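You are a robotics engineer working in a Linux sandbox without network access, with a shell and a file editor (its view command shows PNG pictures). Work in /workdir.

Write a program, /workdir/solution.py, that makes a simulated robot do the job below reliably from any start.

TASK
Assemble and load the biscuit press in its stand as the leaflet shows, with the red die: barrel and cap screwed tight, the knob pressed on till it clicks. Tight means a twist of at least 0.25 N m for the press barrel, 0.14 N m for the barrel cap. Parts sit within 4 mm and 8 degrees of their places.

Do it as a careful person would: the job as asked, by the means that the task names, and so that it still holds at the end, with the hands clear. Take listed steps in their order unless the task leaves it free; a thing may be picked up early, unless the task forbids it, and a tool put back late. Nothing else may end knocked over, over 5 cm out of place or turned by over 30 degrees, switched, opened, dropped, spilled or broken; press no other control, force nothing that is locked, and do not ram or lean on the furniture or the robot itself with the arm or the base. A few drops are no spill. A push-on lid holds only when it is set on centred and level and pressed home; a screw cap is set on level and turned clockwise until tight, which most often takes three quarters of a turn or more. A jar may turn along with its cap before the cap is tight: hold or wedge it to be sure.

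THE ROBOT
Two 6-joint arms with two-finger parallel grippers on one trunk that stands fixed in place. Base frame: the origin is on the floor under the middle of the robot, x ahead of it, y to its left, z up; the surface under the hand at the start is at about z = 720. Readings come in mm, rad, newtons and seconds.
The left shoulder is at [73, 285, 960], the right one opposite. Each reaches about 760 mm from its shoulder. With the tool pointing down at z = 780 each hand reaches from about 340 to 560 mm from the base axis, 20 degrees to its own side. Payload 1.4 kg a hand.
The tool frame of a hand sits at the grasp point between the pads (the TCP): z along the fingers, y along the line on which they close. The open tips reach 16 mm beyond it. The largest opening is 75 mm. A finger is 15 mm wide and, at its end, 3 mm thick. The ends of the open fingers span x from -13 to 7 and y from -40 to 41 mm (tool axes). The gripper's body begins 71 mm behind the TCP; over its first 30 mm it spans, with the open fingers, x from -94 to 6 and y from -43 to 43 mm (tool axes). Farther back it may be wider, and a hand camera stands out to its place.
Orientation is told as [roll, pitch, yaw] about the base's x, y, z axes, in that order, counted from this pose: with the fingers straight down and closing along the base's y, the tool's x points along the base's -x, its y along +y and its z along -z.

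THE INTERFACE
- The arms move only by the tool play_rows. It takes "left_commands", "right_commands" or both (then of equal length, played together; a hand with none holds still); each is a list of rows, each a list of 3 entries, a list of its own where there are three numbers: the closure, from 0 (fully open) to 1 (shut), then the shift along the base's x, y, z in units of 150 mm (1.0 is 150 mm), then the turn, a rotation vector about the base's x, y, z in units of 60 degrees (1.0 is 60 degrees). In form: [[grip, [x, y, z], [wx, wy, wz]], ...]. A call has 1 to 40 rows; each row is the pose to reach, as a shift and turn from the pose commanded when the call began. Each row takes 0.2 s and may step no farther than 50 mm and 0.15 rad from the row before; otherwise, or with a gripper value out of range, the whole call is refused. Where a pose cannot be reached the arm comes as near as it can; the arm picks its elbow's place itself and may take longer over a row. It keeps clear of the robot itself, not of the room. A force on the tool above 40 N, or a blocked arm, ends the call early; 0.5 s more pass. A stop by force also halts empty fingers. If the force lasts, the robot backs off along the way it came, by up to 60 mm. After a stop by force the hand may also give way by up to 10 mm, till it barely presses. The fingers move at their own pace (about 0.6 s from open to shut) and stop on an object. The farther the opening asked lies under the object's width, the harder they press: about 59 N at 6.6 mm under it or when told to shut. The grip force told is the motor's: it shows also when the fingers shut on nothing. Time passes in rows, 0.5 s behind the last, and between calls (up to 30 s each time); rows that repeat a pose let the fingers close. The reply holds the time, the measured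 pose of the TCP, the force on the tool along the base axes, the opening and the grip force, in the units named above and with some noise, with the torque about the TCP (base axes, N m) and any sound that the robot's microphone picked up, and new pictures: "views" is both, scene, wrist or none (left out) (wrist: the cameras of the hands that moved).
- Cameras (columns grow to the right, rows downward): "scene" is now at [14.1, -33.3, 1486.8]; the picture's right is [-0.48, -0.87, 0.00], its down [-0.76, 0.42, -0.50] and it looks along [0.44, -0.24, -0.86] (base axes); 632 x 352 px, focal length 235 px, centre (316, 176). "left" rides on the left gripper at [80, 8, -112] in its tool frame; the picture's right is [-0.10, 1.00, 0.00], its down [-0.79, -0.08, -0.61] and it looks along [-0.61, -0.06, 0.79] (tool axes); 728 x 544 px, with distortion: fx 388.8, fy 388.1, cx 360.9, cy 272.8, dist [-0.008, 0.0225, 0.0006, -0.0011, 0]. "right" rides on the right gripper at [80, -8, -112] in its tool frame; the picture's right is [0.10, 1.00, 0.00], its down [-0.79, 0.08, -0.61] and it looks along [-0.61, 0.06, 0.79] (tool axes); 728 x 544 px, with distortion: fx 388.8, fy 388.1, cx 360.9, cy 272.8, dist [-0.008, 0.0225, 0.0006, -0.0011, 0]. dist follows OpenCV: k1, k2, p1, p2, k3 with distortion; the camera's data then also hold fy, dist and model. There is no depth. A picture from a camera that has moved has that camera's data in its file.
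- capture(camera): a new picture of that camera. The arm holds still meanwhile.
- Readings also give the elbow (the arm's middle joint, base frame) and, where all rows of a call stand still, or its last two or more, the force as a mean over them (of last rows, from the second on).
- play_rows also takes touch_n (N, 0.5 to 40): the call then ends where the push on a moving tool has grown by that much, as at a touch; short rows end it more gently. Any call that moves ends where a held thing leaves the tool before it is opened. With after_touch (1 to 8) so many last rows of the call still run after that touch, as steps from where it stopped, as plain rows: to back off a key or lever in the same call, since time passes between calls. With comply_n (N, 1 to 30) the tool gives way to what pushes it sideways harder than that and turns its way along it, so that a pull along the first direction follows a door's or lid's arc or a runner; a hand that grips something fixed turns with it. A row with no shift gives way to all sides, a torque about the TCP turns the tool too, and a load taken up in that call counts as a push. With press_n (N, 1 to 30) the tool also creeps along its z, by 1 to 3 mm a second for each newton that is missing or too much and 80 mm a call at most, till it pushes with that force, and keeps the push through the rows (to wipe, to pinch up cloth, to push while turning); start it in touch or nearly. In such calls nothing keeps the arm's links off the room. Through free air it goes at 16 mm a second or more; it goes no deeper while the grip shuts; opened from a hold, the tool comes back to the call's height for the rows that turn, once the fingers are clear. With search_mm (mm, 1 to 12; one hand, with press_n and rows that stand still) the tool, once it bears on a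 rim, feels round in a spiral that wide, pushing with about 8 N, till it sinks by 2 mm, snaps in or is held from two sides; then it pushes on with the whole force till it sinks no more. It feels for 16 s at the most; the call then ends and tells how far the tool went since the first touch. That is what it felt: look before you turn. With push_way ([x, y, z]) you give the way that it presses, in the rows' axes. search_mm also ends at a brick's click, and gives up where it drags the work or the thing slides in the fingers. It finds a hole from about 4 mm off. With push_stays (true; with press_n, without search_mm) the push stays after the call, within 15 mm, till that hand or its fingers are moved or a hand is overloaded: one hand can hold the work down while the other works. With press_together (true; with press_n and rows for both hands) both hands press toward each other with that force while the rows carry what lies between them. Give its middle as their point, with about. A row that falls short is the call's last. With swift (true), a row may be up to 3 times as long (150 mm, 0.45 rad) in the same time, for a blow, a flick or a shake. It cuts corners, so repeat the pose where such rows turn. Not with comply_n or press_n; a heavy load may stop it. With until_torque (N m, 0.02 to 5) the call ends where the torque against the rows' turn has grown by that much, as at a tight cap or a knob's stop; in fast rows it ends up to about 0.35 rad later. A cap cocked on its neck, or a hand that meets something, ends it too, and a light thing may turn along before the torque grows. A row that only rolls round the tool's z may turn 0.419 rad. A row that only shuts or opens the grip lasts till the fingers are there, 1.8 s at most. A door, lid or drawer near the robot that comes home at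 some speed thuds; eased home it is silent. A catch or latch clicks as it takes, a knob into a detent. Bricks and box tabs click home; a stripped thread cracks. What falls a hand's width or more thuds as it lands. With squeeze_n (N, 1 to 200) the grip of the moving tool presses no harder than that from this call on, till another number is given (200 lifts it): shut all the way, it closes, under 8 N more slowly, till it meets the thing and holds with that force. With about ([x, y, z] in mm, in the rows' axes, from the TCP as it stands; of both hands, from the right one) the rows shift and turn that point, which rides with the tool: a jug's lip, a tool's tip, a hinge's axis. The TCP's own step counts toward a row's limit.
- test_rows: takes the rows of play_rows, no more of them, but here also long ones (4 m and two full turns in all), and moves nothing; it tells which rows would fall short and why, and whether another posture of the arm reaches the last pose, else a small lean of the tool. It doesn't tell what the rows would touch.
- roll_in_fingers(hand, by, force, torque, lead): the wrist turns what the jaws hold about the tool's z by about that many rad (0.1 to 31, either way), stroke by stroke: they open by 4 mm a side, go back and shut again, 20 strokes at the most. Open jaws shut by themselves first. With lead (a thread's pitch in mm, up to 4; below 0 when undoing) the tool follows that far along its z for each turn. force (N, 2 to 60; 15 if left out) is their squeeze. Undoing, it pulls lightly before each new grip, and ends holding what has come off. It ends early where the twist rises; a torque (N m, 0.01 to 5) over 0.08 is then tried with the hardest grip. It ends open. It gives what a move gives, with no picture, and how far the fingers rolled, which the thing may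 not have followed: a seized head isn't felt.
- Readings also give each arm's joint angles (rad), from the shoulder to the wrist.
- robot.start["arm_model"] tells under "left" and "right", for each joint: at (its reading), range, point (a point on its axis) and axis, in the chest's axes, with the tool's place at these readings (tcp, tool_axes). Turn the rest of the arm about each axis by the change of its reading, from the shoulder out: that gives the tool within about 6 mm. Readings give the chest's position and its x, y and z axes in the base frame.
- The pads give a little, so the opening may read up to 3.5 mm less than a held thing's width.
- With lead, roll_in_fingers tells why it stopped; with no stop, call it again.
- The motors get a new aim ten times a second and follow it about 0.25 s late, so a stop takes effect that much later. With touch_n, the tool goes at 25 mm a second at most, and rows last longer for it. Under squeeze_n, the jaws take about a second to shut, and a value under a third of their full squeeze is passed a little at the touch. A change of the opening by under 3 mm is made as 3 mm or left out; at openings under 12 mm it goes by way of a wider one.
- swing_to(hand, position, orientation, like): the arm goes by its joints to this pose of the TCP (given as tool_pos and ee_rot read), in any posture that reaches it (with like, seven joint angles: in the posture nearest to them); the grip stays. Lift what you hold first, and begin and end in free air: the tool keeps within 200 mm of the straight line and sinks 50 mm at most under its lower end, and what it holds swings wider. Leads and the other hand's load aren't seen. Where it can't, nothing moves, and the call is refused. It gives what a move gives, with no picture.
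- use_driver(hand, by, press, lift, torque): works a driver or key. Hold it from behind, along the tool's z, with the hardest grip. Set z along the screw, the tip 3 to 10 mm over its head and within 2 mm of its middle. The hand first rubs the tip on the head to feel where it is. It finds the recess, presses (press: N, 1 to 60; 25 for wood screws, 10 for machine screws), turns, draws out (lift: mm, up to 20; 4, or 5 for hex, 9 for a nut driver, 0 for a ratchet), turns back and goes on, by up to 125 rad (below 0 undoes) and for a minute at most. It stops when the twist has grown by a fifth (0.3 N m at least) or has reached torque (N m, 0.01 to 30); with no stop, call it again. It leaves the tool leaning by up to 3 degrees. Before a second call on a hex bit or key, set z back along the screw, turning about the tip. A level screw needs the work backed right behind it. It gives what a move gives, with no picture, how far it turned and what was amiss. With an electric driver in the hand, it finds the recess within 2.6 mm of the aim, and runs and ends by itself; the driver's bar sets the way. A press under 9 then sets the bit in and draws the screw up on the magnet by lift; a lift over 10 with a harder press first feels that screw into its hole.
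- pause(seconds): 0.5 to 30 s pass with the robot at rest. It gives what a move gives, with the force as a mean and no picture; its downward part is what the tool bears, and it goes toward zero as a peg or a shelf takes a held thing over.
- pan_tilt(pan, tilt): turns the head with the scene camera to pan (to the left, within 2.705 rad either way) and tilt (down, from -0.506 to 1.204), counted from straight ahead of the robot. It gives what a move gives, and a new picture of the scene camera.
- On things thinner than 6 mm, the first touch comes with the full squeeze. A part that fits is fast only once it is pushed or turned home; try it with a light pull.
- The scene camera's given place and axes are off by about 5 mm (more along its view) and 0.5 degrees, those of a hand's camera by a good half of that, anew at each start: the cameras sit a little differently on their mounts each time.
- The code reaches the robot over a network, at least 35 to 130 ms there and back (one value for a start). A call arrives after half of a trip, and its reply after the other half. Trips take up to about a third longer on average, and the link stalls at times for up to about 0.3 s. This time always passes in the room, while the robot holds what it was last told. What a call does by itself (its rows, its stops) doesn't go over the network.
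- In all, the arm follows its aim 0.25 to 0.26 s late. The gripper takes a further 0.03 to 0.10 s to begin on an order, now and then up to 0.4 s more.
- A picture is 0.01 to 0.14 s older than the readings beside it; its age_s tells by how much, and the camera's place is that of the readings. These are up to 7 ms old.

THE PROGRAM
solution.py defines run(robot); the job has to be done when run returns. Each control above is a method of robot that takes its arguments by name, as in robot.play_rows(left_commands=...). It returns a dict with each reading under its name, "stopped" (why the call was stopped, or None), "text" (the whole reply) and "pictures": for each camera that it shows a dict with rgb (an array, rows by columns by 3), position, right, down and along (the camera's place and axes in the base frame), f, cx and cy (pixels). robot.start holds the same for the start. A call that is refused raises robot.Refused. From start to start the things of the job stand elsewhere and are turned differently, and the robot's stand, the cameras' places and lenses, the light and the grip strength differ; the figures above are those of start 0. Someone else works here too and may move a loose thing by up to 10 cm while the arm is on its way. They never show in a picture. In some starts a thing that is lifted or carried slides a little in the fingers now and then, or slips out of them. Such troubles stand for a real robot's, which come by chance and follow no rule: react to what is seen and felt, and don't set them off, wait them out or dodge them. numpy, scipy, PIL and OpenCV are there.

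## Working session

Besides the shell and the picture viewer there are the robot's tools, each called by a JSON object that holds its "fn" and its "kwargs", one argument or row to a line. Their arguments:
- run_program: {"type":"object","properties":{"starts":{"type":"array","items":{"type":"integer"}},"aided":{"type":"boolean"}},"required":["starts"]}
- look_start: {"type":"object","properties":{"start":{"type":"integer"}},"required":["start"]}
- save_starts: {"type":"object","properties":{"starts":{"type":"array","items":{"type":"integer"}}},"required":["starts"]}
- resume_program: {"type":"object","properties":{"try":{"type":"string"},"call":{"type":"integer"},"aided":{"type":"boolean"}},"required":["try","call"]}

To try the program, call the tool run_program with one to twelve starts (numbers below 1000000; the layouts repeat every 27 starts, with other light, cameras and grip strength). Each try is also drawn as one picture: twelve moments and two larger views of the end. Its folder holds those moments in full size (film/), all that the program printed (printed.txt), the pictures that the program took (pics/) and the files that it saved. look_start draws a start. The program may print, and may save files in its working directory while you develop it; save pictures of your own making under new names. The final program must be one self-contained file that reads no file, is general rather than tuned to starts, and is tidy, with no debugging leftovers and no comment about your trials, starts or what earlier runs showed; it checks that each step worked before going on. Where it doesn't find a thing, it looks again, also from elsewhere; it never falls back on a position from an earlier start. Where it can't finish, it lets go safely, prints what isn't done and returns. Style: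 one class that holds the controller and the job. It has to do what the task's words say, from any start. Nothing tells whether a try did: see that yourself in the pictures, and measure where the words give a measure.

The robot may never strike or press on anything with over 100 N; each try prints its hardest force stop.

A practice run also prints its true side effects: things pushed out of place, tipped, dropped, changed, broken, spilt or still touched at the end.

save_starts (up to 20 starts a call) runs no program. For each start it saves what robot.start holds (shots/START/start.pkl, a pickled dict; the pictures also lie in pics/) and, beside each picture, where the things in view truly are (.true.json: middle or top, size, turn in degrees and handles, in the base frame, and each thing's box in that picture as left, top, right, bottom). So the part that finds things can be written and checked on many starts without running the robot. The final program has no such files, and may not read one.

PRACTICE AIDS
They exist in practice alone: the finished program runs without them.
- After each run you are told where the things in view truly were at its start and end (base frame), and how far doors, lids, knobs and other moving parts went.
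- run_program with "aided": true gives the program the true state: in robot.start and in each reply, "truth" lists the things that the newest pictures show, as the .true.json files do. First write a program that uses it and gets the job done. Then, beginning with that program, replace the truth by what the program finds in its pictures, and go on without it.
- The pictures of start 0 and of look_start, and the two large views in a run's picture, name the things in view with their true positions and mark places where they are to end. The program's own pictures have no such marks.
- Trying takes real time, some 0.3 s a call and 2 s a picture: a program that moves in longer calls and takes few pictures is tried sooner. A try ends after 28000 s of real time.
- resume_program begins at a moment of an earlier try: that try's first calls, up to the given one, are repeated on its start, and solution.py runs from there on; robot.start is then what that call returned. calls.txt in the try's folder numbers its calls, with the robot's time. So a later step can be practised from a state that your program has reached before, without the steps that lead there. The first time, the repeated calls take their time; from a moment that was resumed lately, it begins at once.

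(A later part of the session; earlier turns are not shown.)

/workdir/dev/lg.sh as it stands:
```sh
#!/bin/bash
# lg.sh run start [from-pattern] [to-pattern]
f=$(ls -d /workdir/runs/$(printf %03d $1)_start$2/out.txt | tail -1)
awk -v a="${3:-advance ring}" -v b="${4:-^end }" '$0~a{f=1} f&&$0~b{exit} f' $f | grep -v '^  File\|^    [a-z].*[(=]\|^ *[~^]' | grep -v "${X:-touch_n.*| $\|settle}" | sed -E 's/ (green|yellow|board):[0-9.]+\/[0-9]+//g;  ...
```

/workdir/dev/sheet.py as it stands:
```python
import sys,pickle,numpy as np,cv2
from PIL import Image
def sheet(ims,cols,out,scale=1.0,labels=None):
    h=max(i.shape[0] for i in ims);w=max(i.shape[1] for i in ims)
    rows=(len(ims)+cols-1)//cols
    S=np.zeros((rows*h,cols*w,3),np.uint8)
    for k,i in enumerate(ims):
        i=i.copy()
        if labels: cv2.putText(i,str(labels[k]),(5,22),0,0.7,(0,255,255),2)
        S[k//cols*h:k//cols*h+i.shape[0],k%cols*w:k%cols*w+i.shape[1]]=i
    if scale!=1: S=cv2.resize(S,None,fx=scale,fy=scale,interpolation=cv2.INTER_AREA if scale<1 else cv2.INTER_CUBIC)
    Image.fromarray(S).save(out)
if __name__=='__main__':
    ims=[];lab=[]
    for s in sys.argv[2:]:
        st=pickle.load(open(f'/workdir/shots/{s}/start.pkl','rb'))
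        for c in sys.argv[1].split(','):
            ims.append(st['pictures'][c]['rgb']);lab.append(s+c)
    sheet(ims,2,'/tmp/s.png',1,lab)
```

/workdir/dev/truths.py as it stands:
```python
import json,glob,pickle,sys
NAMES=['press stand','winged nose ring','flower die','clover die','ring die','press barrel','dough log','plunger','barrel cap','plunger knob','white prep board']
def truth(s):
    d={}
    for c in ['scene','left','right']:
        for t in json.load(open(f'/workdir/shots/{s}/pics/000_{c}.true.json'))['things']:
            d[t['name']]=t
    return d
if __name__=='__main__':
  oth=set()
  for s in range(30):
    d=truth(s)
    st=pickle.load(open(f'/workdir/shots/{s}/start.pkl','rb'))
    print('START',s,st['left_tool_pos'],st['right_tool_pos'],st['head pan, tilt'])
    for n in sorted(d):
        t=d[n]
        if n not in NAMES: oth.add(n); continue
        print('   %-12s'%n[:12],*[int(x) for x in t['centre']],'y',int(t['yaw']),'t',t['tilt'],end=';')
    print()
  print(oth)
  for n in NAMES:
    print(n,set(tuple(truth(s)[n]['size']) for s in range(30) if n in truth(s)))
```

```bash
cd /workdir/dev; cat harness.py; cat x_lim.py; ./lg.sh 17 3 'advance dough' | head -70
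```

```text
# ======================= dev harness =======================
import pickle, time, copy, traceback, os
np.set_printoptions(precision=2, suppress=True, linewidth=220)
LOGF = open('out.txt', 'w', buffering=1)
def log(*a): print(*a, file=LOGF)
class Tap:
    def __init__(s, r): s.r = r; s.start = r.start; s.Refused = r.Refused; s.calls = [('start', {}, r.start)]; s.n = 0
    def __getattr__(s, name):
        def f(**k):
            t = time.time(); r = getattr(s.r, name)(**k); s.n += 1; s.calls.append((name, k, r))
            o = {a: b for a, b in k.items() if not a.endswith('_commands') and a != 'views'}
            h = next((a[:-9] for a in k if a.endswith('_commands')), None)
            if h and (set(o) - {'touch_n'} or r.get('stopped')):
                extra = [l for l in r['text'].split('\n') if not l.startswith(('t:', 'left_', 'right_', 'chest', 'head pan', 'left joints', 'right joints', 'truth', 'views', 'picture'))]
                log('   #%d' % s.n, h, len(k[h + '_commands']), o, 'F', r[h + '_wrist_force'], 'M', r[h + '_moment'], 'w', r[h + '_gripper_width'], r[h + '_finger_force'], '|', ' '.join(extra)[:400])
            else:
                for l in r.get('text', '').split('\n'):
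                    if 'sound' in l or 'heard' in l: log('   #%d' % s.n, l[:200])
            return r
        return f
def state(b): return copy.deepcopy({k: v for k, v in b.__dict__.items() if k not in ('robot', 'reply')})
SNAPS = []
def brief(a):
    if isinstance(a, np.ndarray): return '%s<%.0f' % (a[:3, 3].round(1), lean(a) / DEG) if a.shape == (4, 4) else str(a.round(1)) if a.size < 7 else 'arr'
    if isinstance(a, (list, tuple)): return '(' + ','.join(brief(x) for x in a[:4]) + ')' if not (a and isinstance(a[0], Record)) else '%d views' % len(a)
    if isinstance(a, Record): return 'R{' + ' '.join('%s=%s' % (k, brief(v)) for k, v in a.__dict__.items() if k in ('hand', 'cost', 'tilt', 'spot', 'support')) + '}'
    return '%.2f' % a if isinstance(a, float) else str(a)
def trace(name, result=False):
    f = getattr(BiscuitPress, name, None)
    if f is None: return
    def g(b, *a, **k):
        if not result: log('#%d t%.0f %s' % (b.robot.n, b.reply['t'], name), *map(brief, a)); SNAPS.append((name, b.robot.n, a, state(b))) if name in CHECKPOINTS else None
        t = time.time(); r = f(b, *a, **k)
        if result: log('#%d t%.0f %s' % (b.robot.n, b.reply['t'], name), *map(brief, a), '->', brief(r), '%.1fs' % (time.time() - t))
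        return r
    setattr(BiscuitPress, name, g)
CHECKPOINTS = ('advance', 'survey')
_study = BiscuitPress.study
def study(b, hand, picture, fingers=False):
    pre = state(b); SNAPS.append(('study', b.robot.n, (hand, fingers), pre))
    v = _study(b, hand, picture, fingers); SNAPS.append(('studied', b.robot.n, (hand, v.eye), state(b)))
    log('   #%d look %s' % (b.robot.n, hand), ' '.join('%s%s:%.2f/%.0f' % ('' if x.good else '!', k.replace(' die', ''), x.support, x.surprise) for k, x in v.seen.items()))
    return v
BiscuitPress.study = study
for n_ in 'survey advance pick insert screw set_down recover locate withdraw check_seat'.split(): trace(n_)
for n_ in 'find plan enter tighten wind'.split(): trace(n_, True)
def miss(b, name):
    e = (b.world(name) @ pose(MODELS[name].centre) - b.seat(name, MODELS[name].centre[2]))[:3, 3]
    return 'xy %s h %.1f lean %.1f' % (e[:2].round(1), b.height(name), lean(b.world(name)) / DEG)
_in_place = BiscuitPress.in_place
def in_place(b, name):
    r = _in_place(b, name)
    if b.parents[name] == 'stand': log('   in_place', name, r, miss(b, name), tru(b.reply, *b.watch))
    return r
BiscuitPress.in_place = in_place
TN = {'stand': 'press stand', 'ring': 'winged nose ring', 'die': 'flower die', 'barrel': 'press barrel', 'dough': 'dough log', 'plunger': 'plunger', 'cap': 'barrel cap', 'knob': 'plunger knob'}
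def tru(r, *names):
    T = {x['name']: x for x in r.get('truth', [])}
    return ' '.join('%s[%.0f %.0f %.0f y%.0f t%.0f]' % (n[:2], *T[TN[n]]['centre'], T[TN[n]]['yaw'], T[TN[n]]['tilt']) for n in names if TN[n] in T)
BiscuitPress.watch = ('stand',)
_advance = BiscuitPress.advance
def advance(b, name):
    BiscuitPress.watch = ('stand', name) + ('plunger',) * (name == 'knob'); return _advance(b, name)
BiscuitPress.advance = advance
_bear = BiscuitPress.bear
def bear(b, hand, goal=None, force=0.0, torque=0.0):
    w0 = b.world(hand); r = _bear(b, hand, goal, force, torque); w = b.world(hand); goal = w0 if goal is None else goal
    log('      #%d bear %.1f %.2f' % (b.robot.n, force, torque), 'F', r[hand + '_wrist_force'], 'M', r[hand + '_moment'], 'off', (w - goal)[:3, 3].round(1), (twist(w @ inv(goal))[3:] / DEG).round(1), 'z %.1f' % w[2, 3], 'dyaw %.2f' % (twist(w @ inv(w0))[5] / DEG), r.get('heard') or '', tru(r, *b.watch))
    return r
BiscuitPress.bear = bear
_send = BiscuitPress.send
def send(b, hand, tools, **k):
    try: return _send(b, hand, tools, **k)
    except InterruptedError as e:
        log('   #%d STOP' % b.robot.n, e, '|', ' < '.join(f.name for f in traceback.extract_stack()[-2::-1] if f.name not in ('g', 'f', '<module>'))[:120]); raise
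BiscuitPress.send = send
def finish(b):
    for n in b.things(): log('end', n, b.parents[n], brief(b.world(n) @ pose(MODELS[n].centre)), brief(b.frames[n]))
    calls = [(n, k, {**r, 'pictures': {c: {a: x for a, x in p.items() if a != 'rgb'} for c, p in (r.get('pictures') or {}).items()}}) for n, k, r in b.robot.calls]
    pickle.dump((calls, SNAPS), open('log.pkl', 'wb'))
def body(b): b.run()
def run(robot):
    b = BiscuitPress(Tap(robot))
    try: body(b)
    except Exception: log(traceback.format_exc()); print(traceback.format_exc()[-600:])
    finally: finish(b)
def body(b):
    b.run()
    r = b.note(b.robot.pan_tilt(pan=0, tilt=1.05)); log('FINAL', tru(r, *TN))
    name = 'cap'; hand, stroke = b.plan_stroke(name); BiscuitPress.watch = ('stand', 'barrel', 'cap')
    hold = stroke[abs(b.aim(hand, b.seat(name, 88) @ stroke[:-3])[:, 4]).argmin()]
    b.opening[hand] = 75; b.travel(hand, b.seat(name, b.height(name) + 50) @ hold); b.look(hand)
    axis = b.seat(name, b.height(name)); b.glide(hand, axis @ hold, 6); b.settle(hand, axis @ hold, PAD, 0.8, 3); b.clasp(hand, name, 60)
    for force, torques in ((0, np.arange(0.1, 1.0, 0.1)), (20, np.arange(0.4, 2.1, 0.2))):
        start = b.world(hand)
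        for t in np.repeat(torques, 2):
            b.bear(hand, None, force, t)
            if bearing(b.world(hand) @ inv(start)) > (10 if force == 0 else 25) * DEG: break
    b.release(hand, name); b.lift(hand, 80); b.park(hand)
    b.travel('right', pose((330, -150, 960)) @ FINGERS_DOWN)
    b.travel('left', pose((330, 20, 1000)) @ spin(Z, -1.2) @ spin(Y, -1.3) @ FINGERS_DOWN); b.look('left')
    b.travel('right', pose((380, -150, 960)) @ spin(Z, -1.3) @ FINGERS_DOWN); b.look('left')
#185 t458 advance dough
#185 t458 plan dough -> R{hand=right cost=1.33 spot=None} 0.2s
#185 t458 pick dough R{hand=right cost=1.33 spot=None}
   #188 look right stand:1.00/2 knob:0.84/0 dough:0.88/2 cap:0.87/1
   #190 look right stand:0.98/1 dough:0.82/1 cap:0.85/0
   #192 look right stand:0.95/0 dough:0.82/1 cap:0.86/1
   #194 right 1 {'squeeze_n': 3} F [4.1, -0.7, -0.6] M [0.0, 0.04, -0.03] w 34.6 7.0 | 
   #196 look right stand:0.95/1 dough:0.88/2 cap:0.85/0
#196 t475 advance dough
#196 t475 insert right dough
   #198 look right stand:0.66/2 knob:0.93/1 dough:0.75/0 cap:0.81/3 barrel:0.75/0 ring:0.79/1
   #201 look right stand:0.65/3 knob:0.90/0 dough:0.74/0 cap:0.84/2 barrel:0.76/0 ring:0.76/1
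#206 t499 enter right dough 2.09 100 -> True 11.2s
#210 t506 check_seat right dough 0 2.09
   #211 look right stand:0.65/1 knob:0.94/0 dough:0.39/8 cap:0.87/1 barrel:0.72/1 ring:0.77/1
#211 t507 advance dough
   in_place dough False xy [-3.7 -1.6] h 47.7 lean 2.9 st[419 -108 744 y-92 t0] do[421 -108 794 y-51 t0]
#211 t507 plan dough -> R{hand=right cost=2.01 spot=None} 0.2s
#211 t507 pick dough R{hand=right cost=2.01 spot=None}
   #213 look right stand:0.40/1 !dough:0.11/3 barrel:0.59/1 ring:0.68/0 plunger:0.84/1
#214 t514 advance dough
   in_place dough False xy [-2.5 -3.8] h 52.9 lean 17.8 st[419 -108 744 y-92 t0] do[421 -108 794 y-51 t0]
#214 t514 plan dough -> R{hand=right cost=4.60 spot=None} 0.2s
#214 t514 pick dough R{hand=right cost=4.60 spot=None}
   #216 look right stand:0.72/3 knob:0.92/0 !dough:0.22/4 cap:0.88/0 barrel:0.71/4 ring:0.75/2 plunger:0.77/9
#217 t524 advance dough
   in_place dough False xy [-2.1  2.7] h 52.6 lean 11.1 st[419 -108 744 y-92 t0] do[421 -108 794 y-51 t0]
#217 t524 plan dough -> R{hand=right cost=3.45 spot=None} 0.2s
#217 t524 pick dough R{hand=right cost=3.45 spot=None}
   #219 look right stand:0.65/1 !dough:0.07/0 barrel:0.64/3 ring:0.60/0 plunger:0.82/1
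#220 t533 advance dough
   in_place dough False xy [ 4.3 -5. ] h 55.3 lean 13.6 st[419 -108 744 y-92 t0] do[421 -108 794 y-51 t0]
#220 t533 plan dough -> R{hand=right cost=3.72 spot=None} 0.2s
#220 t533 pick dough R{hand=right cost=3.72 spot=None}
   #223 look right stand:0.71/2 knob:0.75/1 !dough:0.10/1 cap:0.92/0 barrel:0.53/9 ring:0.74/1 plunger:0.72/1
#224 t545 advance dough
   in_place dough False xy [-4.1  2. ] h 58.3 lean 7.8 st[419 -108 744 y-92 t0] do[421 -108 794 y-51 t0]
#224 t545 plan dough -> R{hand=right cost=2.74 spot=None} 0.2s
#224 t545 pick dough R{hand=right cost=2.74 spot=None}
   #226 look right stand:0.55/3 knob:0.78/0 !dough:0.16/0 barrel:0.63/4 ring:0.75/1
#227 t555 advance dough
   in_place dough False xy [-3.6 -3.7] h 57.9 lean 9.3 st[419 -108 744 y-92 t0] do[421 -108 794 y-51 t0]
#227 t555 plan dough -> R{hand=right cost=2.86 spot=None} 0.2s
#227 t555 pick dough R{hand=right cost=2.86 spot=None}
   #229 look right stand:0.70/3 knob:0.85/0 !dough:0.17/3 cap:0.94/0 barrel:0.63/2 ring:0.82/1 plunger:0.67/0
#230 t564 advance dough
   in_place dough False xy [-1.5  5.2] h 57.2 lean 7.0 st[419 -108 744 y-92 t0] do[421 -108 794 y-51 t0]
#230 t564 plan dough -> R{hand=right cost=2.41 spot=None} 0.3s
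#230 t564 pick dough R{hand=right cost=2.41 spot=None}
   #233 look right stand:0.52/1 !dough:0.09/10 barrel:0.71/2 ring:0.69/0 plunger:0.78/0
#234 t577 advance dough
   in_place dough False xy [ 4.2 -3.3] h 59.4 lean 10.0 st[419 -108 744 y-92 t0] do[421 -108 794 y-51 t0]
#234 t577 plan dough -> R{hand=right cost=3.24 spot=None} 0.2s
#234 t577 pick dough R{hand=right cost=3.24 spot=None}
   #236 look right stand:0.93/2 knob:0.94/0 !dough:0.11/10 cap:0.91/0 barrel:0.71/3 ring:0.78/1 plunger:0.90/1
#237 t586 advance dough
   in_place dough False xy [-1.5 -6. ] h 62.2 lean 22.0 st[419 -108 744 y-92 t0] do[421 -108 794 y-51 t0]
#237 t586 plan dough -> R{hand=right cost=5.36 spot=None} 0.2s
#237 t586 pick dough R{hand=right cost=5.36 spot=None}
   #239 look right stand:0.60/1 !dough:0.17/4 barrel:0.67/3 ring:0.43/1 plunger:0.77/1
#240 t596 advance dough
   in_place dough False xy [ 4.5 -5.8] h 62.5 lean 6.2 st[419 -108 744 y-92 t0] do[421 -108 794 y-51 t0]
#240 t596 plan dough -> R{hand=right cost=2.34 spot=None} 0.2s
#240 t596 pick dough R{hand=right cost=2.34 spot=None}
   #242 look right stand:0.54/2 knob:0.81/1 !dough:0.24/3 barrel:0.64/1 ring:0.83/1
#243 t602 advance dough
   in_place dough False xy [  2.3 -10.9] h 64.8 lean 9.6 st[419 -108 744 y-92 t0] do[421 -108 794 y-51 t0]
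#243 t602 plan dough -> R{hand=right cost=3.06 spot=None} 0.2s
#243 t602 pick dough R{hand=right cost=3.06 spot=None}
   #245 look right stand:0.73/3 knob:0.91/1 !dough:0.10/0 cap:0.89/0 barrel:0.69/3 ring:0.86/1 plunger:0.72/1
```

```bash
cd /workdir/dev; cat rl.py; ./lg.sh 17 26 'advance dough' | head -40; ./lg.sh 17 6 'advance dough' | head -150
```

```text
"load harness logs"
import sys,pickle,glob,time,copy;sys.path.insert(0,'/workdir/dev')
from main import *
from PIL import Image
from truths import truth
from sheet import sheet
np.set_printoptions(precision=1,suppress=True,linewidth=220)
TN={'stand':'press stand','ring':'winged nose ring','die':'flower die','green die':'clover die','yellow die':'ring die','barrel':'press barrel','dough':'dough log','plunger':'plunger','cap':'barrel cap','knob':'plunger knob','board':'white prep board'}
def dirs(n,s='*'): return sorted(glob.glob(f'/workdir/runs/{int(n):03d}_start{s}'),key=lambda d:int(d.split('start')[-1]))
class Run:
    def __init__(s,d,start=None):
        if start is not None: d=dirs(d,start)[0]
        s.d=d;s.start=int(d.split('start')[-1].split('_')[0]);s.calls,s.snaps=pickle.load(open(d+'/log.pkl','rb'))
        s.files=sorted(f for f in glob.glob(d+'/pics/*.png') if not f.split('/')[-1].startswith('000'))
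        s.pn={};k=0
        for i,c in enumerate(s.calls):
            for cam in (c[2]['pictures'] if i else ()): s.pn[i,cam]=s.files[k];assert s.files[k].endswith(cam+'.png');k+=1
    def pic(s,n,cam): return {**s.calls[n][2]['pictures'][cam],'rgb':np.array(Image.open(s.pn[n,cam]).convert('RGB'))}
    def bot(s,n,kind='study'):
        k,n,a,st=[x for x in s.snaps if x[0]==kind and x[1]==n][0];b=BiscuitPress.__new__(BiscuitPress);b.__dict__.update(copy.deepcopy(st));b.reply=s.calls[n][2];b.views=[];return b,a
    def looks(s): return [(x[1],x[2][0]) for x in s.snaps if x[0]=='study']
    def restudy(s,n):
        b,(h,f)=s.bot(n);v=b.study(h,s.pic(n,h),f);return b,v
def overlay(b,v,rgb,names=None,crop=None):
    im=(255*(rgb/255.)**0.8).astype(np.uint8);eye=b.world('board')@v.eye
    for n in names or b.things():
        p,_=sight(v,MODELS[n],inv(eye)@b.world(n),b.occluders(eye,n));r=v.seen.get(n)
        for u in project(v,carry(inv(eye)@b.world(n),p))[::1]: cv2.circle(im,tuple((u*16).round().astype(int)),10,(0,220,0) if r is None or r.good else (255,0,255),-1,cv2.LINE_AA,4)
    return np.ascontiguousarray(im[::-1,::-1])
def show(run,ns,cols=2,over=True,scale=1.0):
    ims=[]
    for n in ns:
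        b,(h,eye)=run.bot(n,'studied');b0,v=run.restudy(n);v.eye=eye;rgb=run.pic(n,h)['rgb']
        ims.append(overlay(b,v,rgb) if over else np.ascontiguousarray(rgb[::-1,::-1]))
    sheet(ims,cols,'/tmp/s.png',scale,ns)
def terr(b,s,n):
    T=truth(s%27);B=T['white prep board'];Bp=pose([*B['centre'][:2],730],Z*B['yaw']*DEG)
    f=inv(b.world('board'))@b.world(n);sk=carry(f,MODELS[n].skin);c=carry(f,MODELS[n].centre[None])[0]
    return c-carry(inv(Bp),np.array([T[TN[n]]['centre']]))[0],lean(f)/DEG-T[TN[n]]['tilt']
#380 t835 advance dough
#380 t835 plan dough -> R{hand=right cost=2.63 spot=None} 0.2s
#380 t835 pick dough R{hand=right cost=2.63 spot=None}
   #383 look right dough:0.79/0 cap:0.94/1
   #385 look right dough:0.85/1 cap:0.89/0
   #387 look right dough:0.82/0 cap:0.85/0
   #389 right 1 {'squeeze_n': 3} F [-1.4, 0.4, 0.2] M [-0.05, -0.02, 0.02] w 36.0 4.5 | 
   #391 look right dough:0.85/1
#391 t854 advance dough
#391 t854 insert right dough
   #393 look right stand:0.66/0 dough:0.92/0 barrel:0.69/2
   #396 look right stand:0.51/1 dough:0.88/0 barrel:0.60/2
#401 t880 enter right dough 4.71 100 -> True 10.6s
#405 t888 check_seat right dough 0 4.71
   #406 look right stand:0.53/1 dough:0.60/34 barrel:0.73/1
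#406 t889 advance dough
   in_place dough False xy [-7.3 -3.9] h 42.0 lean 4.7 st[542 -116 744 y153 t0] do[542 -117 794 y176 t0]
#406 t889 plan dough -> R{hand=right cost=4.08 spot=None} 0.2s
#406 t889 pick dough R{hand=right cost=4.08 spot=None}
   #408 look right stand:0.69/0 !dough:0.07/0 barrel:0.74/1 ring:0.79/2
#408 t891 advance dough
#408 t891 locate dough
   #410 look right stand:0.81/1 !green:0.17/0 barrel:0.64/3 ring:0.80/3
   #412 look right stand:0.72/1 barrel:0.78/4 ring:0.87/2 plunger:0.77/3
#412 t899 find dough 2 views 0.55 -> False 1.0s
   #415 look left stand:0.64/1 knob:0.89/0 cap:0.80/2 barrel:0.68/1 ring:0.75/1 plunger:0.56/0
   #417 look left stand:0.60/0 !green:0.20/0 knob:0.94/1 cap:0.89/0 barrel:0.85/1 ring:0.69/0
   #419 look left stand:0.83/4 !green:0.23/0 barrel:0.72/1 ring:0.72/1
   #422 look right stand:0.69/2 !green:0.27/0 knob:0.78/1 ring:0.75/0 plunger:0.71/3
   #424 look right stand:0.61/2 !green:0.14/0 knob:0.88/0 cap:0.94/2 barrel:0.47/0 ring:0.58/1 plunger:0.76/0
   #426 look right stand:0.61/1 knob:0.80/0 cap:0.91/1 barrel:0.73/1 ring:0.57/1 plunger:0.74/0
#426 t925 find dough 8 views 0.40 -> False 3.3s
   #429 look left stand:0.58/0 !green:0.33/2 knob:0.87/1 barrel:0.63/0 ring:0.73/1 plunger:0.73/0
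   #431 look left stand:0.72/4 !green:0.24/0 barrel:0.70/5 ring:0.77/2
   #433 look left !green:0.22/0
   #436 look right stand:0.80/2 knob:1.00/0 barrel:0.69/1 ring:0.77/3
   #438 look right stand:0.72/1 !green:0.21/0 knob:0.88/1 barrel:0.68/2 ring:0.63/0 plunger:0.79/1
   #440 look right stand:0.88/3 knob:0.86/1 barrel:0.80/0 ring:0.68/0 plunger:0.83/0
#440 t952 find dough 14 views 0.40 -> False 3.4s
   #443 look left stand:0.64/1 knob:0.94/1 cap:0.82/0 barrel:0.64/4 ring:0.66/0 plunger:0.66/0
#1609 t2930 advance dough
#1609 t2930 plan dough -> R{hand=right cost=11.79 spot=[ 404.4 -193.2  730. ]<0} 1.6s
#1609 t2930 pick dough R{hand=right cost=11.79 spot=[ 404.4 -193.2  730. ]<0}
   #1613 look right stand:0.76/2 !board:0.15/1 !dough:0.34/7 barrel:0.54/6 ring:0.44/3
   #1615 look right stand:0.75/7 !board:0.17/0 dough:0.84/2 barrel:0.59/3 ring:0.41/1
   #1617 look right stand:0.76/2 !board:0.28/0 dough:0.84/1 barrel:0.68/2 ring:0.47/0
   #1619 right 1 {'squeeze_n': 3} F [-0.7, -0.8, 0.2] M [-0.04, -0.05, 0.02] w 35.0 7.9 | 
   #1621 look right stand:0.70/4 !board:0.24/0 dough:0.86/0 barrel:0.61/1 ring:0.46/1
#1621 t2957 set_down right dough ([ 404.4 -193.2  730. ]<0)
   #1623 look right stand:0.74/5 knob:0.37/0 dough:0.89/1 barrel:0.63/5 ring:0.78/1 plunger:0.44/8
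   #1631 look right stand:0.68/12 !knob:0.24/2 dough:0.95/1 barrel:0.65/3 ring:0.71/0 !plunger:0.34/4
#1631 t2977 advance dough
#1631 t2977 plan dough -> R{hand=right cost=3.39 spot=None} 0.2s
#1631 t2977 pick dough R{hand=right cost=3.39 spot=None}
   #1633 look right stand:0.78/3 !knob:0.32/4 dough:0.84/3 barrel:0.60/5 ring:0.64/1 plunger:0.36/1
   #1635 look right stand:0.78/3 !knob:0.23/2 dough:0.80/2 barrel:0.62/1 ring:0.67/0 !plunger:0.30/2
   #1637 look right stand:0.69/0 !knob:0.21/1 dough:0.79/2 barrel:0.71/2 ring:0.69/2 !plunger:0.25/0
   #1639 right 1 {'squeeze_n': 3} F [-2.0, -2.5, 0.5] M [-0.05, -0.1, -0.07] w 35.0 8.1 | 
   #1641 look right stand:0.64/2 !knob:0.28/3 dough:0.89/0 barrel:0.69/3 ring:0.77/1 !plunger:0.19/0
#1641 t2992 advance dough
#1641 t2992 insert right dough
   #1643 look right dough:0.87/16 barrel:0.57/19
   #1646 look right dough:0.90/0 barrel:0.65/13
#1651 t3016 enter right dough 2.88 100 -> True 9.5s
#1655 t3023 check_seat right dough 0 2.88
   #1656 look right !dough:0.13/8 barrel:0.65/9
#1656 t3024 advance dough
   in_place dough True xy [-0.1 -0. ] h 0.0 lean 0.1 st[628 -129 744 y-170 t0] do[626 -129 794 y22 t0]
#1656 t3024 advance plunger
#1656 t3024 plan plunger -> R{hand=right cost=2.90 spot=None} 0.2s
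#1656 t3024 pick plunger R{hand=right cost=2.90 spot=None}
   #1658 look right stand:0.57/7 barrel:0.64/0 ring:0.66/1 plunger:0.46/10
   #1660 look right stand:0.62/4 barrel:0.65/2 ring:0.48/1 plunger:0.48/1
   #1662 look right stand:0.64/3 barrel:0.63/1 ring:0.56/6 plunger:0.47/0
   #1665 right 1 {'squeeze_n': 40} F [0.3, -0.6, -0.7] M [-0.02, -0.04, 0.03] w 9.1 36.6 | 
   #1667 look right stand:0.71/2 barrel:0.71/1 ring:0.63/1 plunger:0.65/4
#1667 t3043 advance plunger
#1667 t3043 insert right plunger
   #1669 look right barrel:0.67/2 plunger:0.69/1
   #1672 look right stand:0.45/7 barrel:0.61/21 plunger:0.66/0
      #1678 bear 3.0 0.00 F [1.2, -0.2, 1.5] M [-0.04, -0.04, 0.0] off [-1.3 -0.1 -1.8] [0.1 0.3 0.1] z 907.3 dyaw 0.15  st[628 -129 744 y-170 t0] pl[627 -130 886 y82 t1]
#1678 t3067 enter right plunger 5.24 100 -> True 15.5s
      #1680 bear 1.5 0.00 F [-1.6, -1.4, 1.5] M [-0.02, -0.01, -0.01] off [-0.5 -0.3  3.5] [ 0.2 -0.3 -0. ] z 887.5 dyaw -0.07  st[628 -129 744 y-170 t0] pl[628 -129 866 y82 t0]
      #1681 bear 3.0 0.00 F [-0.8, -0.6, 1.1] M [0.08, -0.06, 0.02] off [-1.  0. -1.] [ 0.   0.2 -0. ] z 883.0 dyaw -0.00  st[628 -129 744 y-170 t0] pl[628 -129 862 y82 t1]
#1684 t3076 check_seat right plunger 70 5.24
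   #1685 look right barrel:0.57/4 plunger:0.75/0
#1685 t3077 advance plunger
   in_place plunger True xy [-0.   0.2] h 70.1 lean 0.2 st[628 -129 744 y-170 t0] pl[628 -129 862 y82 t0]
#1685 t3077 advance cap
#1685 t3077 plan cap -> R{hand=right cost=3.46 spot=None} 0.2s
#1685 t3077 pick cap R{hand=right cost=3.46 spot=None}
   #1687 look right stand:0.51/0 cap:0.77/31
   #1689 look right stand:0.58/0 cap:0.67/25
   #1691 look right !stand:0.33/0 cap:0.76/9
   #1695 right 1 {'squeeze_n': 40} F [-0.5, -0.6, -1.2] M [0.03, -0.02, 0.01] w 56.6 32.7 | 
   #1697 look right stand:0.64/1 cap:0.96/1
#1697 t3099 advance cap
#1697 t3099 insert right cap
   #1699 look right stand:0.49/0 cap:0.73/1 barrel:0.63/2 plunger:0.70/1
   #1702 look right stand:0.41/8 cap:0.73/0 barrel:0.55/4 ring:0.47/0 plunger:0.62/1
#1705 t3119 enter right cap 2.88 120 -> True 9.4s
   #1709 look right stand:0.60/6 cap:0.76/1 barrel:0.70/3 ring:0.69/5 plunger:0.52/0
   #1715 look right stand:0.41/4 cap:0.68/0 barrel:0.57/1 ring:0.66/1 plunger:0.52/0
   #1719 look right stand:0.55/2 cap:0.70/0 barrel:0.71/2 ring:0.82/1 plunger:0.43/0
   #1723 look right stand:0.55/4 cap:0.71/0 barrel:0.70/5 ring:0.76/1 plunger:0.38/0
#1728 t3158 enter right cap 2.88 100 -> True 64.8s
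#1732 t3162 check_seat right cap 95.50 2.88
   #1733 look right stand:0.46/0 !board:0.13/0 cap:0.56/2 barrel:0.47/4 plunger:0.67/4
#1733 t3163 advance cap
   in_place cap True xy [ 0.4 -0.2] h 95.8 lean 0.4 st[628 -129 744 y-170 t0] ca[628 -129 864 y85 t0]
#1733 t3163 screw cap
   #1735 look right cap:0.84/1 barrel:0.79/0 plunger:0.70/0
   #1738 right 1 {'squeeze_n': 9} F [-1.1, 0.2, -0.7] M [0.03, -0.11, 0.0] w 57.4 9.4 | 
   #1739 right 38 {'until_torque': 0.2} F [-8.0, -5.1, -0.2] M [0.11, -0.06, 0.09] w 57.4 9.3 | 
#1739 t3184 wind right [ 623.3 -141.8  854.9]<0 arr -> False 20.6s
   #1743 look right stand:0.79/1 cap:0.85/2 barrel:0.78/1 ring:0.67/8 plunger:0.52/1
   #1746 right 1 {'squeeze_n': 9} F [2.4, -0.7, 0.5] M [0.03, 0.09, -0.01] w 56.6 12.7 | 
   #1747 right 38 {'until_torque': 0.2} F [-8.8, -4.3, -0.1] M [0.15, -0.1, 0.13] w 56.6 13.1 | 
#1747 t3209 wind right [ 623.1 -142.4  854.2]<0 arr -> False 21.1s
   #1751 look right stand:0.82/2 cap:0.75/1 barrel:0.72/1 ring:0.68/4 plunger:0.48/0
   #1756 right 1 {'squeeze_n': 9} F [-2.3, 0.0, 1.0] M [0.03, -0.12, 0.0] w 56.6 11.2 | 
   #1757 right 38 {'until_torque': 0.2} F [-4.1, -1.7, 1.2] M [0.02, -0.05, 0.05] w 56.6 10.9 | 
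#1757 t3239 wind right [ 623.2 -142.4  853.5]<0 arr -> False 25.8s
   #1761 look right stand:0.79/1 cap:0.78/0 barrel:0.74/1 ring:0.72/5 plunger:0.59/1
   #1766 right 1 {'squeeze_n': 9} F [-0.2, -0.2, 0.5] M [0.09, -0.06, -0.03] w 57.4 9.0 | 
   #1767 right 38 {'until_torque': 0.2} F [-8.5, -4.5, -0.6] M [0.11, -0.02, 0.13] w 57.4 8.8 | 
#1767 t3268 wind right [ 623.2 -142.5  852.7]<0 arr -> False 24.7s
   #1771 look right stand:0.81/1 cap:0.81/0 barrel:0.74/1 ring:0.76/3 plunger:0.55/0
   #1775 right 1 {'squeeze_n': 9} F [-1.8, -0.8, 0.0] M [0.01, -0.08, -0.02] w 57.8 11.4 | 
   #1776 right 38 {'until_torque': 0.2} F [-4.3, -2.0, 0.5] M [0.05, -0.04, 0.03] w 57.8 11.1 | 
#1776 t3294 wind right [ 623.6 -142.6  851.9]<0 arr -> False 20.0s
   #1780 look right stand:0.82/1 cap:0.76/2 barrel:0.73/1 ring:0.71/3 plunger:0.68/0
   #1783 right 1 {'squeeze_n': 9} F [-2.8, 0.0, 0.2] M [0.07, -0.04, 0.0] w 57.8 11.3 | 
   #1784 right 38 {'until_torque': 0.2} F [-5.5, -2.4, -0.5] M [0.08, -0.09, 0.04] w 57.8 11.1 | 
#1784 t3320 wind right [ 623.3 -142.5  851.1]<0 arr -> False 24.4s
   #1788 look right stand:0.76/1 cap:0.81/1 barrel:0.76/3 ring:0.78/3 plunger:0.65/0
   #1792 right 1 {'squeeze_n': 9} F [-0.3, -1.0, 0.7] M [0.03, 0.0, 0.03] w 57.4 8.6 | 
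   #1793 right 38 {'until_torque': 0.2} F [-3.6, -2.6, -0.1] M [0.06, -0.03, 0.05] w 57.4 8.1 | 
#1793 t3347 wind right [ 623.8 -142.5  850.3]<0 arr -> False 21.7s
   #1797 look right stand:0.75/1 cap:0.79/0 barrel:0.78/1 ring:0.74/3 plunger:0.68/0
   #1801 right 1 {'squeeze_n': 9} F [2.1, 0.6, 1.9] M [-0.03, 0.07, -0.01] w 56.6 12.8 | 
   #1802 right 38 {'until_torque': 0.2} F [-5.3, -1.9, 0.0] M [0.06, -0.04, 0.07] w 56.6 12.9 | 
#1802 t3373 wind right [ 623.8 -142.7  849.4]<0 arr -> False 21.9s
   #1806 look right stand:0.76/1 cap:0.79/0 barrel:0.80/1 ring:0.78/3 plunger:0.67/0
   #1810 right 1 {'squeeze_n': 9} F [-0.6, -0.6, 0.7] M [-0.02, -0.05, -0.03] w 57.0 11.7 | 
   #1811 right 38 {'until_torque': 0.2} F [-8.7, -4.7, 0.3] M [0.13, -0.1, 0.02] w 57.0 10.9 | 
#1811 t3400 wind right [ 623.8 -142.6  848.6]<0 arr -> False 18.2s
   #1815 look right stand:0.79/1 cap:0.81/0 barrel:0.73/2 ring:0.82/2 plunger:0.69/0
   #1820 right 1 {'squeeze_n': 9} F [-3.0, 0.5, 0.6] M [0.09, -0.04, 0.01] w 57.4 8.0 | 
   #1821 right 38 {'until_torque': 0.2} F [-2.1, -0.6, 0.4] M [0.08, -0.06, -0.05] w 57.4 7.4 | STOP row 18 (right hand): the torque grew by the amount asked
#1821 t3425 wind right [ 623.9 -142.4  847.8]<0 arr -> True 11.9s
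   #1825 look right stand:0.56/4 cap:0.76/2 barrel:0.77/2 ring:0.79/1 plunger:0.67/0
   #1830 right 1 {'squeeze_n': 60} F [0.3, -0.1, 0.6] M [0.07, -0.04, 0.04] w 56.6 54.3 | 
      #1831 bear 12.0 0.39 F [1.6, 0.4, 11.5] M [0.13, -0.05, 0.17] off [-2.7 -2.2 -6.1] [ 0.2  1.1 -1. ] z 861.1 dyaw -1.00  st[629 -129 744 y-170 t0] ca[629 -129 857 y-88 t0]
      #1832 bear 12.0 0.39 F [1.3, 0.7, 12.2] M [-0.05, -0.06, 0.15] off [ 0.2 -0.8 -0.4] [ 0.   0.  -0.4] z 860.7 dyaw -0.42  st[629 -129 744 y-170 t0] ca[629 -129 857 y-88 t0]
      #1833 bear 12.0 0.39 F [1.0, 0.6, 11.5] M [-0.11, -0.08, 0.19] off [-0.  0. -0.] [ 0.1  0.  -0.1] z 860.7 dyaw -0.09  st[629 -129 744 y-170 t0] ca[629 -129 857 y-88 t0]
      #1834 bear 12.0 0.39 F [1.5, 1.5, 12.8] M [-0.12, -0.08, 0.15] off [-0.  -0.1 -0.1] [0. 0. 0.] z 860.6 dyaw 0.00  st[629 -129 744 y-170 t0] ca[629 -129 857 y-88 t0]
      #1835 bear 12.0 0.39 F [1.0, 0.8, 12.3] M [-0.09, -0.06, 0.1] off [0. 0. 0.] [-0. -0. -0.] z 860.6 dyaw -0.00  st[629 -129 744 y-170 t0] ca[629 -129 857 y-88 t0]
      #1836 bear 12.0 0.39 F [1.1, 1.4, 12.2] M [-0.08, -0.07, 0.15] off [0. 0. 0.] [-0. -0. -0.] z 860.6 dyaw -0.00  st[629 -129 744 y-170 t0] ca[629 -129 857 y-88 t0]
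      #1837 bear 12.0 0.39 F [0.4, 1.2, 12.3] M [-0.1, -0.08, 0.13] off [ 0.  -0.1 -0. ] [-0.  -0.  -0.1] z 860.6 dyaw -0.12  st[629 -129 744 y-170 t0] ca[629 -129 857 y-88 t0]
      #1838 bear 12.0 0.39 F [1.4, 0.3, 12.1] M [-0.11, -0.1, 0.14] off [-0.  -0.1  0. ] [0. 0. 0.] z 860.6 dyaw 0.00  st[629 -129 744 y-170 t0] ca[629 -129 857 y-88 t0]
      #1839 bear 12.0 0.39 F [1.5, 0.4, 12.2] M [-0.14, -0.12, 0.11] off [0.  0.  0.1] [-0. -0. -0.] z 860.7 dyaw -0.00  st[629 -129 744 y-170 t0] ca[629 -129 857 y-88 t0]
      #1840 bear 12.0 0.39 F [0.7, 0.7, 11.7] M [-0.13, -0.09, 0.1] off [0. 0. 0.] [ 0. -0.  0.] z 860.7 dyaw 0.00  st[629 -129 744 y-170 t0] ca[629 -129 857 y-88 t0]
#1840 t3456 tighten right cap -> False 35.3s
   #1844 look right stand:0.77/1 cap:0.82/4 barrel:0.77/2 ring:0.74/5 plunger:0.72/0
   #1847 right 1 {'squeeze_n': 9} F [0.7, -0.5, 0.6] M [-0.07, -0.02, -0.02] w 57.4 11.8 | 
   #1848 right 38 {'until_torque': 0.2} F [-2.7, -0.8, -0.2] M [0.07, -0.03, -0.09] w 57.4 11.3 | STOP row 3 (right hand): the torque grew by the amount asked
#1848 t3469 wind right [ 623.4 -142.6  847.5]<0 arr -> True 2.2s
   #1852 look right stand:0.59/3 cap:0.74/3 barrel:0.85/3 ring:0.83/2 plunger:0.63/0
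   #1857 right 1 {'squeeze_n': 60} F [-1.0, -1.1, -0.6] M [0.07, 0.02, -0.01] w 57.0 54.0 | 
      #1858 bear 12.0 0.39 F [-1.0, -0.4, 11.5] M [0.04, -0.03, 0.22] off [-3.  -0.9 -6.3] [ 0.   1.1 -0.8] z 862.3 dyaw -0.75  st[629 -129 744 y-170 t0] ca[629 -129 857 y-90 t0]
      #1859 bear 12.0 0.39 F [0.3, 0.6, 12.2] M [0.0, -0.12, 0.18] off [ 0.4 -0.9 -0. ] [ 0.   0.  -0.4] z 862.3 dyaw -0.44  st[629 -129 744 y-170 t0] ca[629 -129 857 y-91 t0]
      #1860 bear 12.0 0.39 F [0.8, 0.4, 12.2] M [-0.16, 0.0, 0.12] off [ 0.3 -0.8 -0.1] [ 0.2 -0.1 -0.3] z 862.2 dyaw -0.35  st[629 -129 744 y-170 t0] ca[629 -129 857 y-91 t0]
      #1861 bear 12.0 0.39 F [1.0, -0.3, 12.3] M [-0.14, -0.03, 0.18] off [ 0.1 -0.3 -0. ] [-0.  -0.  -0.2] z 862.2 dyaw -0.23  st[629 -129 744 y-170 t0] ca[629 -129 857 y-91 t0]
      #1862 bear 12.0 0.39 F [0.7, 0.7, 12.7] M [-0.19, -0.06, 0.18] off [0. 0. 0.] [ 0. -0.  0.] z 862.2 dyaw 0.00  st[629 -129 744 y-170 t0] ca[629 -129 857 y-91 t0]
      #1863 bear 12.0 0.39 F [1.3, 1.1, 11.6] M [-0.14, -0.11, 0.09] off [0. 0. 0.] [ 0. -0.  0.] z 862.2 dyaw 0.00  st[629 -129 744 y-170 t0] ca[629 -129 857 y-91 t0]
      #1864 bear 12.0 0.39 F [0.3, 0.9, 11.3] M [-0.17, -0.12, 0.13] off [0. 0. 0.] [ 0. -0.  0.] z 862.2 dyaw 0.00  st[629 -129 744 y-170 t0] ca[629 -129 857 y-91 t0]
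      #1865 bear 12.0 0.39 F [1.9, 0.9, 12.4] M [-0.19, -0.09, 0.11] off [0. 0. 0.] [ 0. -0.  0.] z 862.2 dyaw 0.00  st[629 -129 744 y-170 t0] ca[629 -129 857 y-91 t0]
      #1866 bear 12.0 0.39 F [0.2, 1.2, 12.3] M [-0.17, -0.13, 0.16] off [0. 0. 0.] [ 0. -0.  0.] z 862.2 dyaw 0.00  st[629 -129 744 y-170 t0] ca[629 -129 857 y-91 t0]
      #1867 bear 12.0 0.39 F [0.8, 1.5, 12.6] M [-0.18, -0.07, 0.13] off [-0.  -0.1  0. ] [0. 0. 0.] z 862.2 dyaw 0.00  st[629 -129 744 y-170 t0] ca[629 -129 857 y-91 t0]
#1867 t3502 tighten right cap -> False 36.4s
   #1871 look right stand:0.77/0 cap:0.81/1 barrel:0.73/1 ring:0.78/3 plunger:0.62/0
   #1874 right 1 {'squeeze_n': 9} F [0.4, -0.1, 0.3] M [-0.03, -0.03, -0.01] w 57.4 9.0 | 
   #1875 right 38 {'until_torque': 0.2} F [-2.5, 0.3, -1.2] M [0.13, -0.07, -0.11] w 57.8 8.6 | STOP row 2 (right hand): the torque grew by the amount asked
#1875 t3514 wind right [ 623.8 -142.8  847.6]<0 arr -> True 2.0s
   #1879 look right stand:0.59/2 cap:0.73/2 barrel:0.79/2 ring:0.82/1 plunger:0.73/0
   #1884 right 1 {'squeeze_n': 60} F [-0.9, -0.1, 0.6] M [0.08, -0.01, -0.01] w 57.0 54.3 | 
      #1885 bear 12.0 0.39 F [2.1, 1.0, 11.7] M [0.19, 0.1, 0.13] off [-2.7 -2.3 -6.3] [ 0.2  1.  -1.1] z 861.8 dyaw -1.10  st[629 -129 744 y-170 t0] ca[628 -129 857 y-93 t0]
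      #1886 bear 12.0 0.39 F [1.8, 0.4, 12.2] M [0.03, 0.04, 0.09] off [-0.1 -0.4 -0.4] [ 0.2  0.1 -0.6] z 861.4 dyaw -0.55  st[629 -129 744 y-170 t0] ca[629 -129 857 y-94 t0]
      #1887 bear 12.0 0.39 F [-0.5, 0.5, 11.6] M [-0.11, -0.11, 0.15] off [ 0.1  0.  -0.1] [ 0.1  0.1 -0.2] z 861.3 dyaw -0.24  st[629 -129 744 y-170 t0] ca[629 -129 857 y-94 t0]
```

```bash
cd /workdir/dev; ./lg.sh 17 6 | grep -n 'advance\|tighten\|STOP' | grep -v 'torque grew' | cut -c1-150 | head -120
```

```text
1:#24 t49 advance ring
9:#34 t86 advance ring
20:#72 t155 advance ring
22:#72 t155 advance die
30:#82 t175 advance die
38:#103 t222 advance die
40:#103 t222 advance barrel
44:#105 t230 advance barrel
56:#121 t266 advance barrel
58:   #122 right 40 {} F [-0.2, 0.6, 0.9] M [-0.01, 0.01, -0.01] w 0.0 39.0 | STOP row 9 (right hand): the held thing left the tool
59:   #122 STOP STOP row 9 (right hand): the held thing left the tool | follow < travel < insert < advance < advance < persist < run < body < run < _r
60:#122 t270 recover STOP row 9 (right hand): the held thing left the tool
61:#125 t274 advance barrel
71:#138 t311 advance barrel
75:#141 t321 advance barrel
86:#162 t362 advance barrel
97:#183 t404 advance barrel
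105:#195 t431 advance barrel
126:#290 t602 advance barrel
233:#532 t1118 tighten left barrel -> False 37.1s
250:#561 t1166 tighten left barrel -> False 30.2s
267:#588 t1210 tighten left barrel -> False 31.7s
284:#614 t1252 tighten left barrel -> False 31.8s
301:#643 t1300 tighten left barrel -> False 33.6s
318:#671 t1348 tighten left barrel -> False 34.5s
335:#699 t1394 tighten left barrel -> False 35.1s
352:#728 t1442 tighten left barrel -> False 37.7s
369:#757 t1491 tighten left barrel -> False 39.4s
386:#786 t1540 tighten left barrel -> False 37.1s
403:#811 t1578 tighten left barrel -> False 36.6s
420:#840 t1627 tighten left barrel -> False 35.5s
437:#869 t1676 tighten left barrel -> False 34.2s
454:#896 t1720 tighten left barrel -> False 35.8s
471:#925 t1769 tighten left barrel -> False 33.9s
488:#954 t1817 tighten left barrel -> False 37.4s
505:#983 t1866 tighten left barrel -> False 39.8s
522:#1012 t1915 tighten left barrel -> False 40.7s
539:#1041 t1964 tighten left barrel -> False 38.0s
556:#1070 t2012 tighten left barrel -> False 36.9s
573:#1096 t2054 tighten left barrel -> False 37.4s
574:#1102 t2062 advance barrel
593:#1128 t2106 tighten left barrel -> False 41.7s
610:#1157 t2156 tighten left barrel -> False 33.4s
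627:#1184 t2201 tighten left barrel -> False 33.1s
644:#1213 t2252 tighten left barrel -> False 34.5s
661:#1241 t2300 tighten left barrel -> False 33.3s
678:#1270 t2350 tighten left barrel -> False 34.4s
695:#1298 t2398 tighten left barrel -> False 33.2s
712:#1327 t2449 tighten left barrel -> False 33.9s
729:#1354 t2495 tighten left barrel -> False 37.7s
746:#1383 t2545 tighten left barrel -> False 34.7s
763:#1412 t2594 tighten left barrel -> False 36.0s
780:#1441 t2645 tighten left barrel -> False 38.9s
797:#1470 t2696 tighten left barrel -> False 38.2s
814:#1497 t2741 tighten left barrel -> False 37.0s
831:#1526 t2792 tighten left barrel -> False 40.7s
848:#1553 t2837 tighten left barrel -> False 36.6s
865:#1582 t2888 tighten left barrel -> False 34.9s
880:#1605 t2925 tighten left barrel -> True 28.5s
884:#1609 t2930 advance dough
895:#1631 t2977 advance dough
903:#1641 t2992 advance dough
910:#1656 t3024 advance dough
912:#1656 t3024 advance plunger
920:#1667 t3043 advance plunger
930:#1685 t3077 advance plunger
932:#1685 t3077 advance cap
940:#1697 t3099 advance cap
952:#1733 t3163 advance cap
1007:#1840 t3456 tighten right cap -> False 35.3s
1024:#1867 t3502 tighten right cap -> False 36.4s
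1041:#1894 t3547 tighten right cap -> False 35.8s
1058:#1923 t3598 tighten right cap -> False 37.7s
1075:#1952 t3649 tighten right cap -> False 33.1s
1092:#1981 t3700 tighten right cap -> False 37.7s
1109:#2008 t3746 tighten right cap -> False 39.1s
1126:#2037 t3797 tighten right cap -> False 37.8s
1143:#2066 t3848 tighten right cap -> False 37.9s
1148:#2082 t3875 advance cap
1167:#2109 t3922 tighten right cap -> False 35.7s
1184:#2138 t3972 tighten right cap -> False 37.2s
1201:#2165 t4018 tighten right cap -> False 31.5s
1218:#2192 t4064 tighten right cap -> False 39.7s
1229:#2215 t4104 tighten right cap -> True 14.7s
1233:#2219 t4109 advance knob
1241:#2231 t4128 advance knob
1264:#2334 t4313 advance knob
1272:#2346 t4332 advance knob
1288:   #2389 right 6 {} F [-8.0, -1.2, 2.3] M [-0.06, 0.0, -0.03] w 35.0 53.5 | stops so far: 1 STOP row 6 (right hand): the arm was blocked
1289:   #2389 STOP STOP row 6 (right hand): the arm was blocked | bear < bear < click_on < insert < advance < advance < persist < run < body < run < _
1290:#2389 t4413 recover STOP row 6 (right hand): the arm was blocked
1291:#2391 t4417 advance knob
1303:   #2408 right 6 {} F [-8.3, -0.9, 4.1] M [-0.03, 0.02, -0.03] w 35.0 53.2 | stops so far: 2 STOP row 6 (right hand): the arm was blocked
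1304:   #2408 STOP STOP row 6 (right hand): the arm was blocked | bear < bear < click_on < insert < advance < advance < persist < run < body < run < _
1305:#2408 t4445 recover STOP row 6 (right hand): the arm was blocked
1306:#2410 t4449 advance knob
1317:   #2427 right 6 {} F [-7.3, -3.3, 3.6] M [-0.06, -0.09, -0.03] w 34.6 53.2 | stops so far: 3 STOP row 6 (right hand): the arm was blocked
1318:   #2427 STOP STOP row 6 (right hand): the arm was blocked | bear < bear < click_on < insert < advance < advance < persist < run < body < run < _
1319:#2427 t4478 recover STOP row 6 (right hand): the arm was blocked
1320:#2429 t4482 advance knob
1332:   #2446 right 6 {} F [-6.6, -1.3, 2.3] M [-0.1, 0.03, -0.03] w 34.6 52.8 | stops so far: 4 STOP row 6 (right hand): the arm was blocked
1333:   #2446 STOP STOP row 6 (right hand): the arm was blocked | bear < bear < click_on < insert < advance < advance < persist < run < body < run < _
1334:#2446 t4511 recover STOP row 6 (right hand): the arm was blocked
1335:#2448 t4515 advance knob
1346:   #2465 right 6 {} F [-6.9, -2.9, 3.2] M [-0.03, -0.05, -0.03] w 34.6 53.1 | stops so far: 5 STOP row 6 (right hand): the arm was blocked
1347:   #2465 STOP STOP row 6 (right hand): the arm was blocked | bear < bear < click_on < insert < advance < advance < persist < run < body < run < _
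1348:#2465 t4544 recover STOP row 6 (right hand): the arm was blocked
1349:#2467 t4548 advance knob
1360:   #2483 right 6 {} F [-3.1, -1.6, 0.7] M [-0.04, 0.05, 0.02] w 34.6 52.7 | stops so far: 6 STOP row 6 (right hand): the arm was blocked
1361:   #2483 STOP STOP row 6 (right hand): the arm was blocked | bear < bear < click_on < insert < advance < advance < persist < run < body < run < _
1362:#2483 t4574 recover STOP row 6 (right hand): the arm was blocked
1363:#2485 t4578 advance knob
1375:   #2502 right 6 {} F [-9.8, -2.1, 4.1] M [-0.02, 0.03, 0.0] w 34.6 52.6 | stops so far: 7 STOP row 6 (right hand): the arm was blocked
1376:   #2502 STOP STOP row 6 (right hand): the arm was blocked | bear < bear < click_on < insert < advance < advance < persist < run < body < run < _
1377:#2502 t4606 recover STOP row 6 (right hand): the arm was blocked
1378:#2504 t4610 advance knob
1389:   #2519 right 6 {} F [-6.5, -1.7, 3.8] M [-0.06, -0.04, -0.02] w 34.6 52.4 | stops so far: 8 STOP row 6 (right hand): the arm was blocked
1390:   #2519 STOP STOP row 6 (right hand): the arm was blocked | bear < bear < click_on < insert < advance < advance < persist < run < body < run < _
1391:#2519 t4635 recover STOP row 6 (right hand): the arm was blocked
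1392:#2521 t4639 advance knob
```

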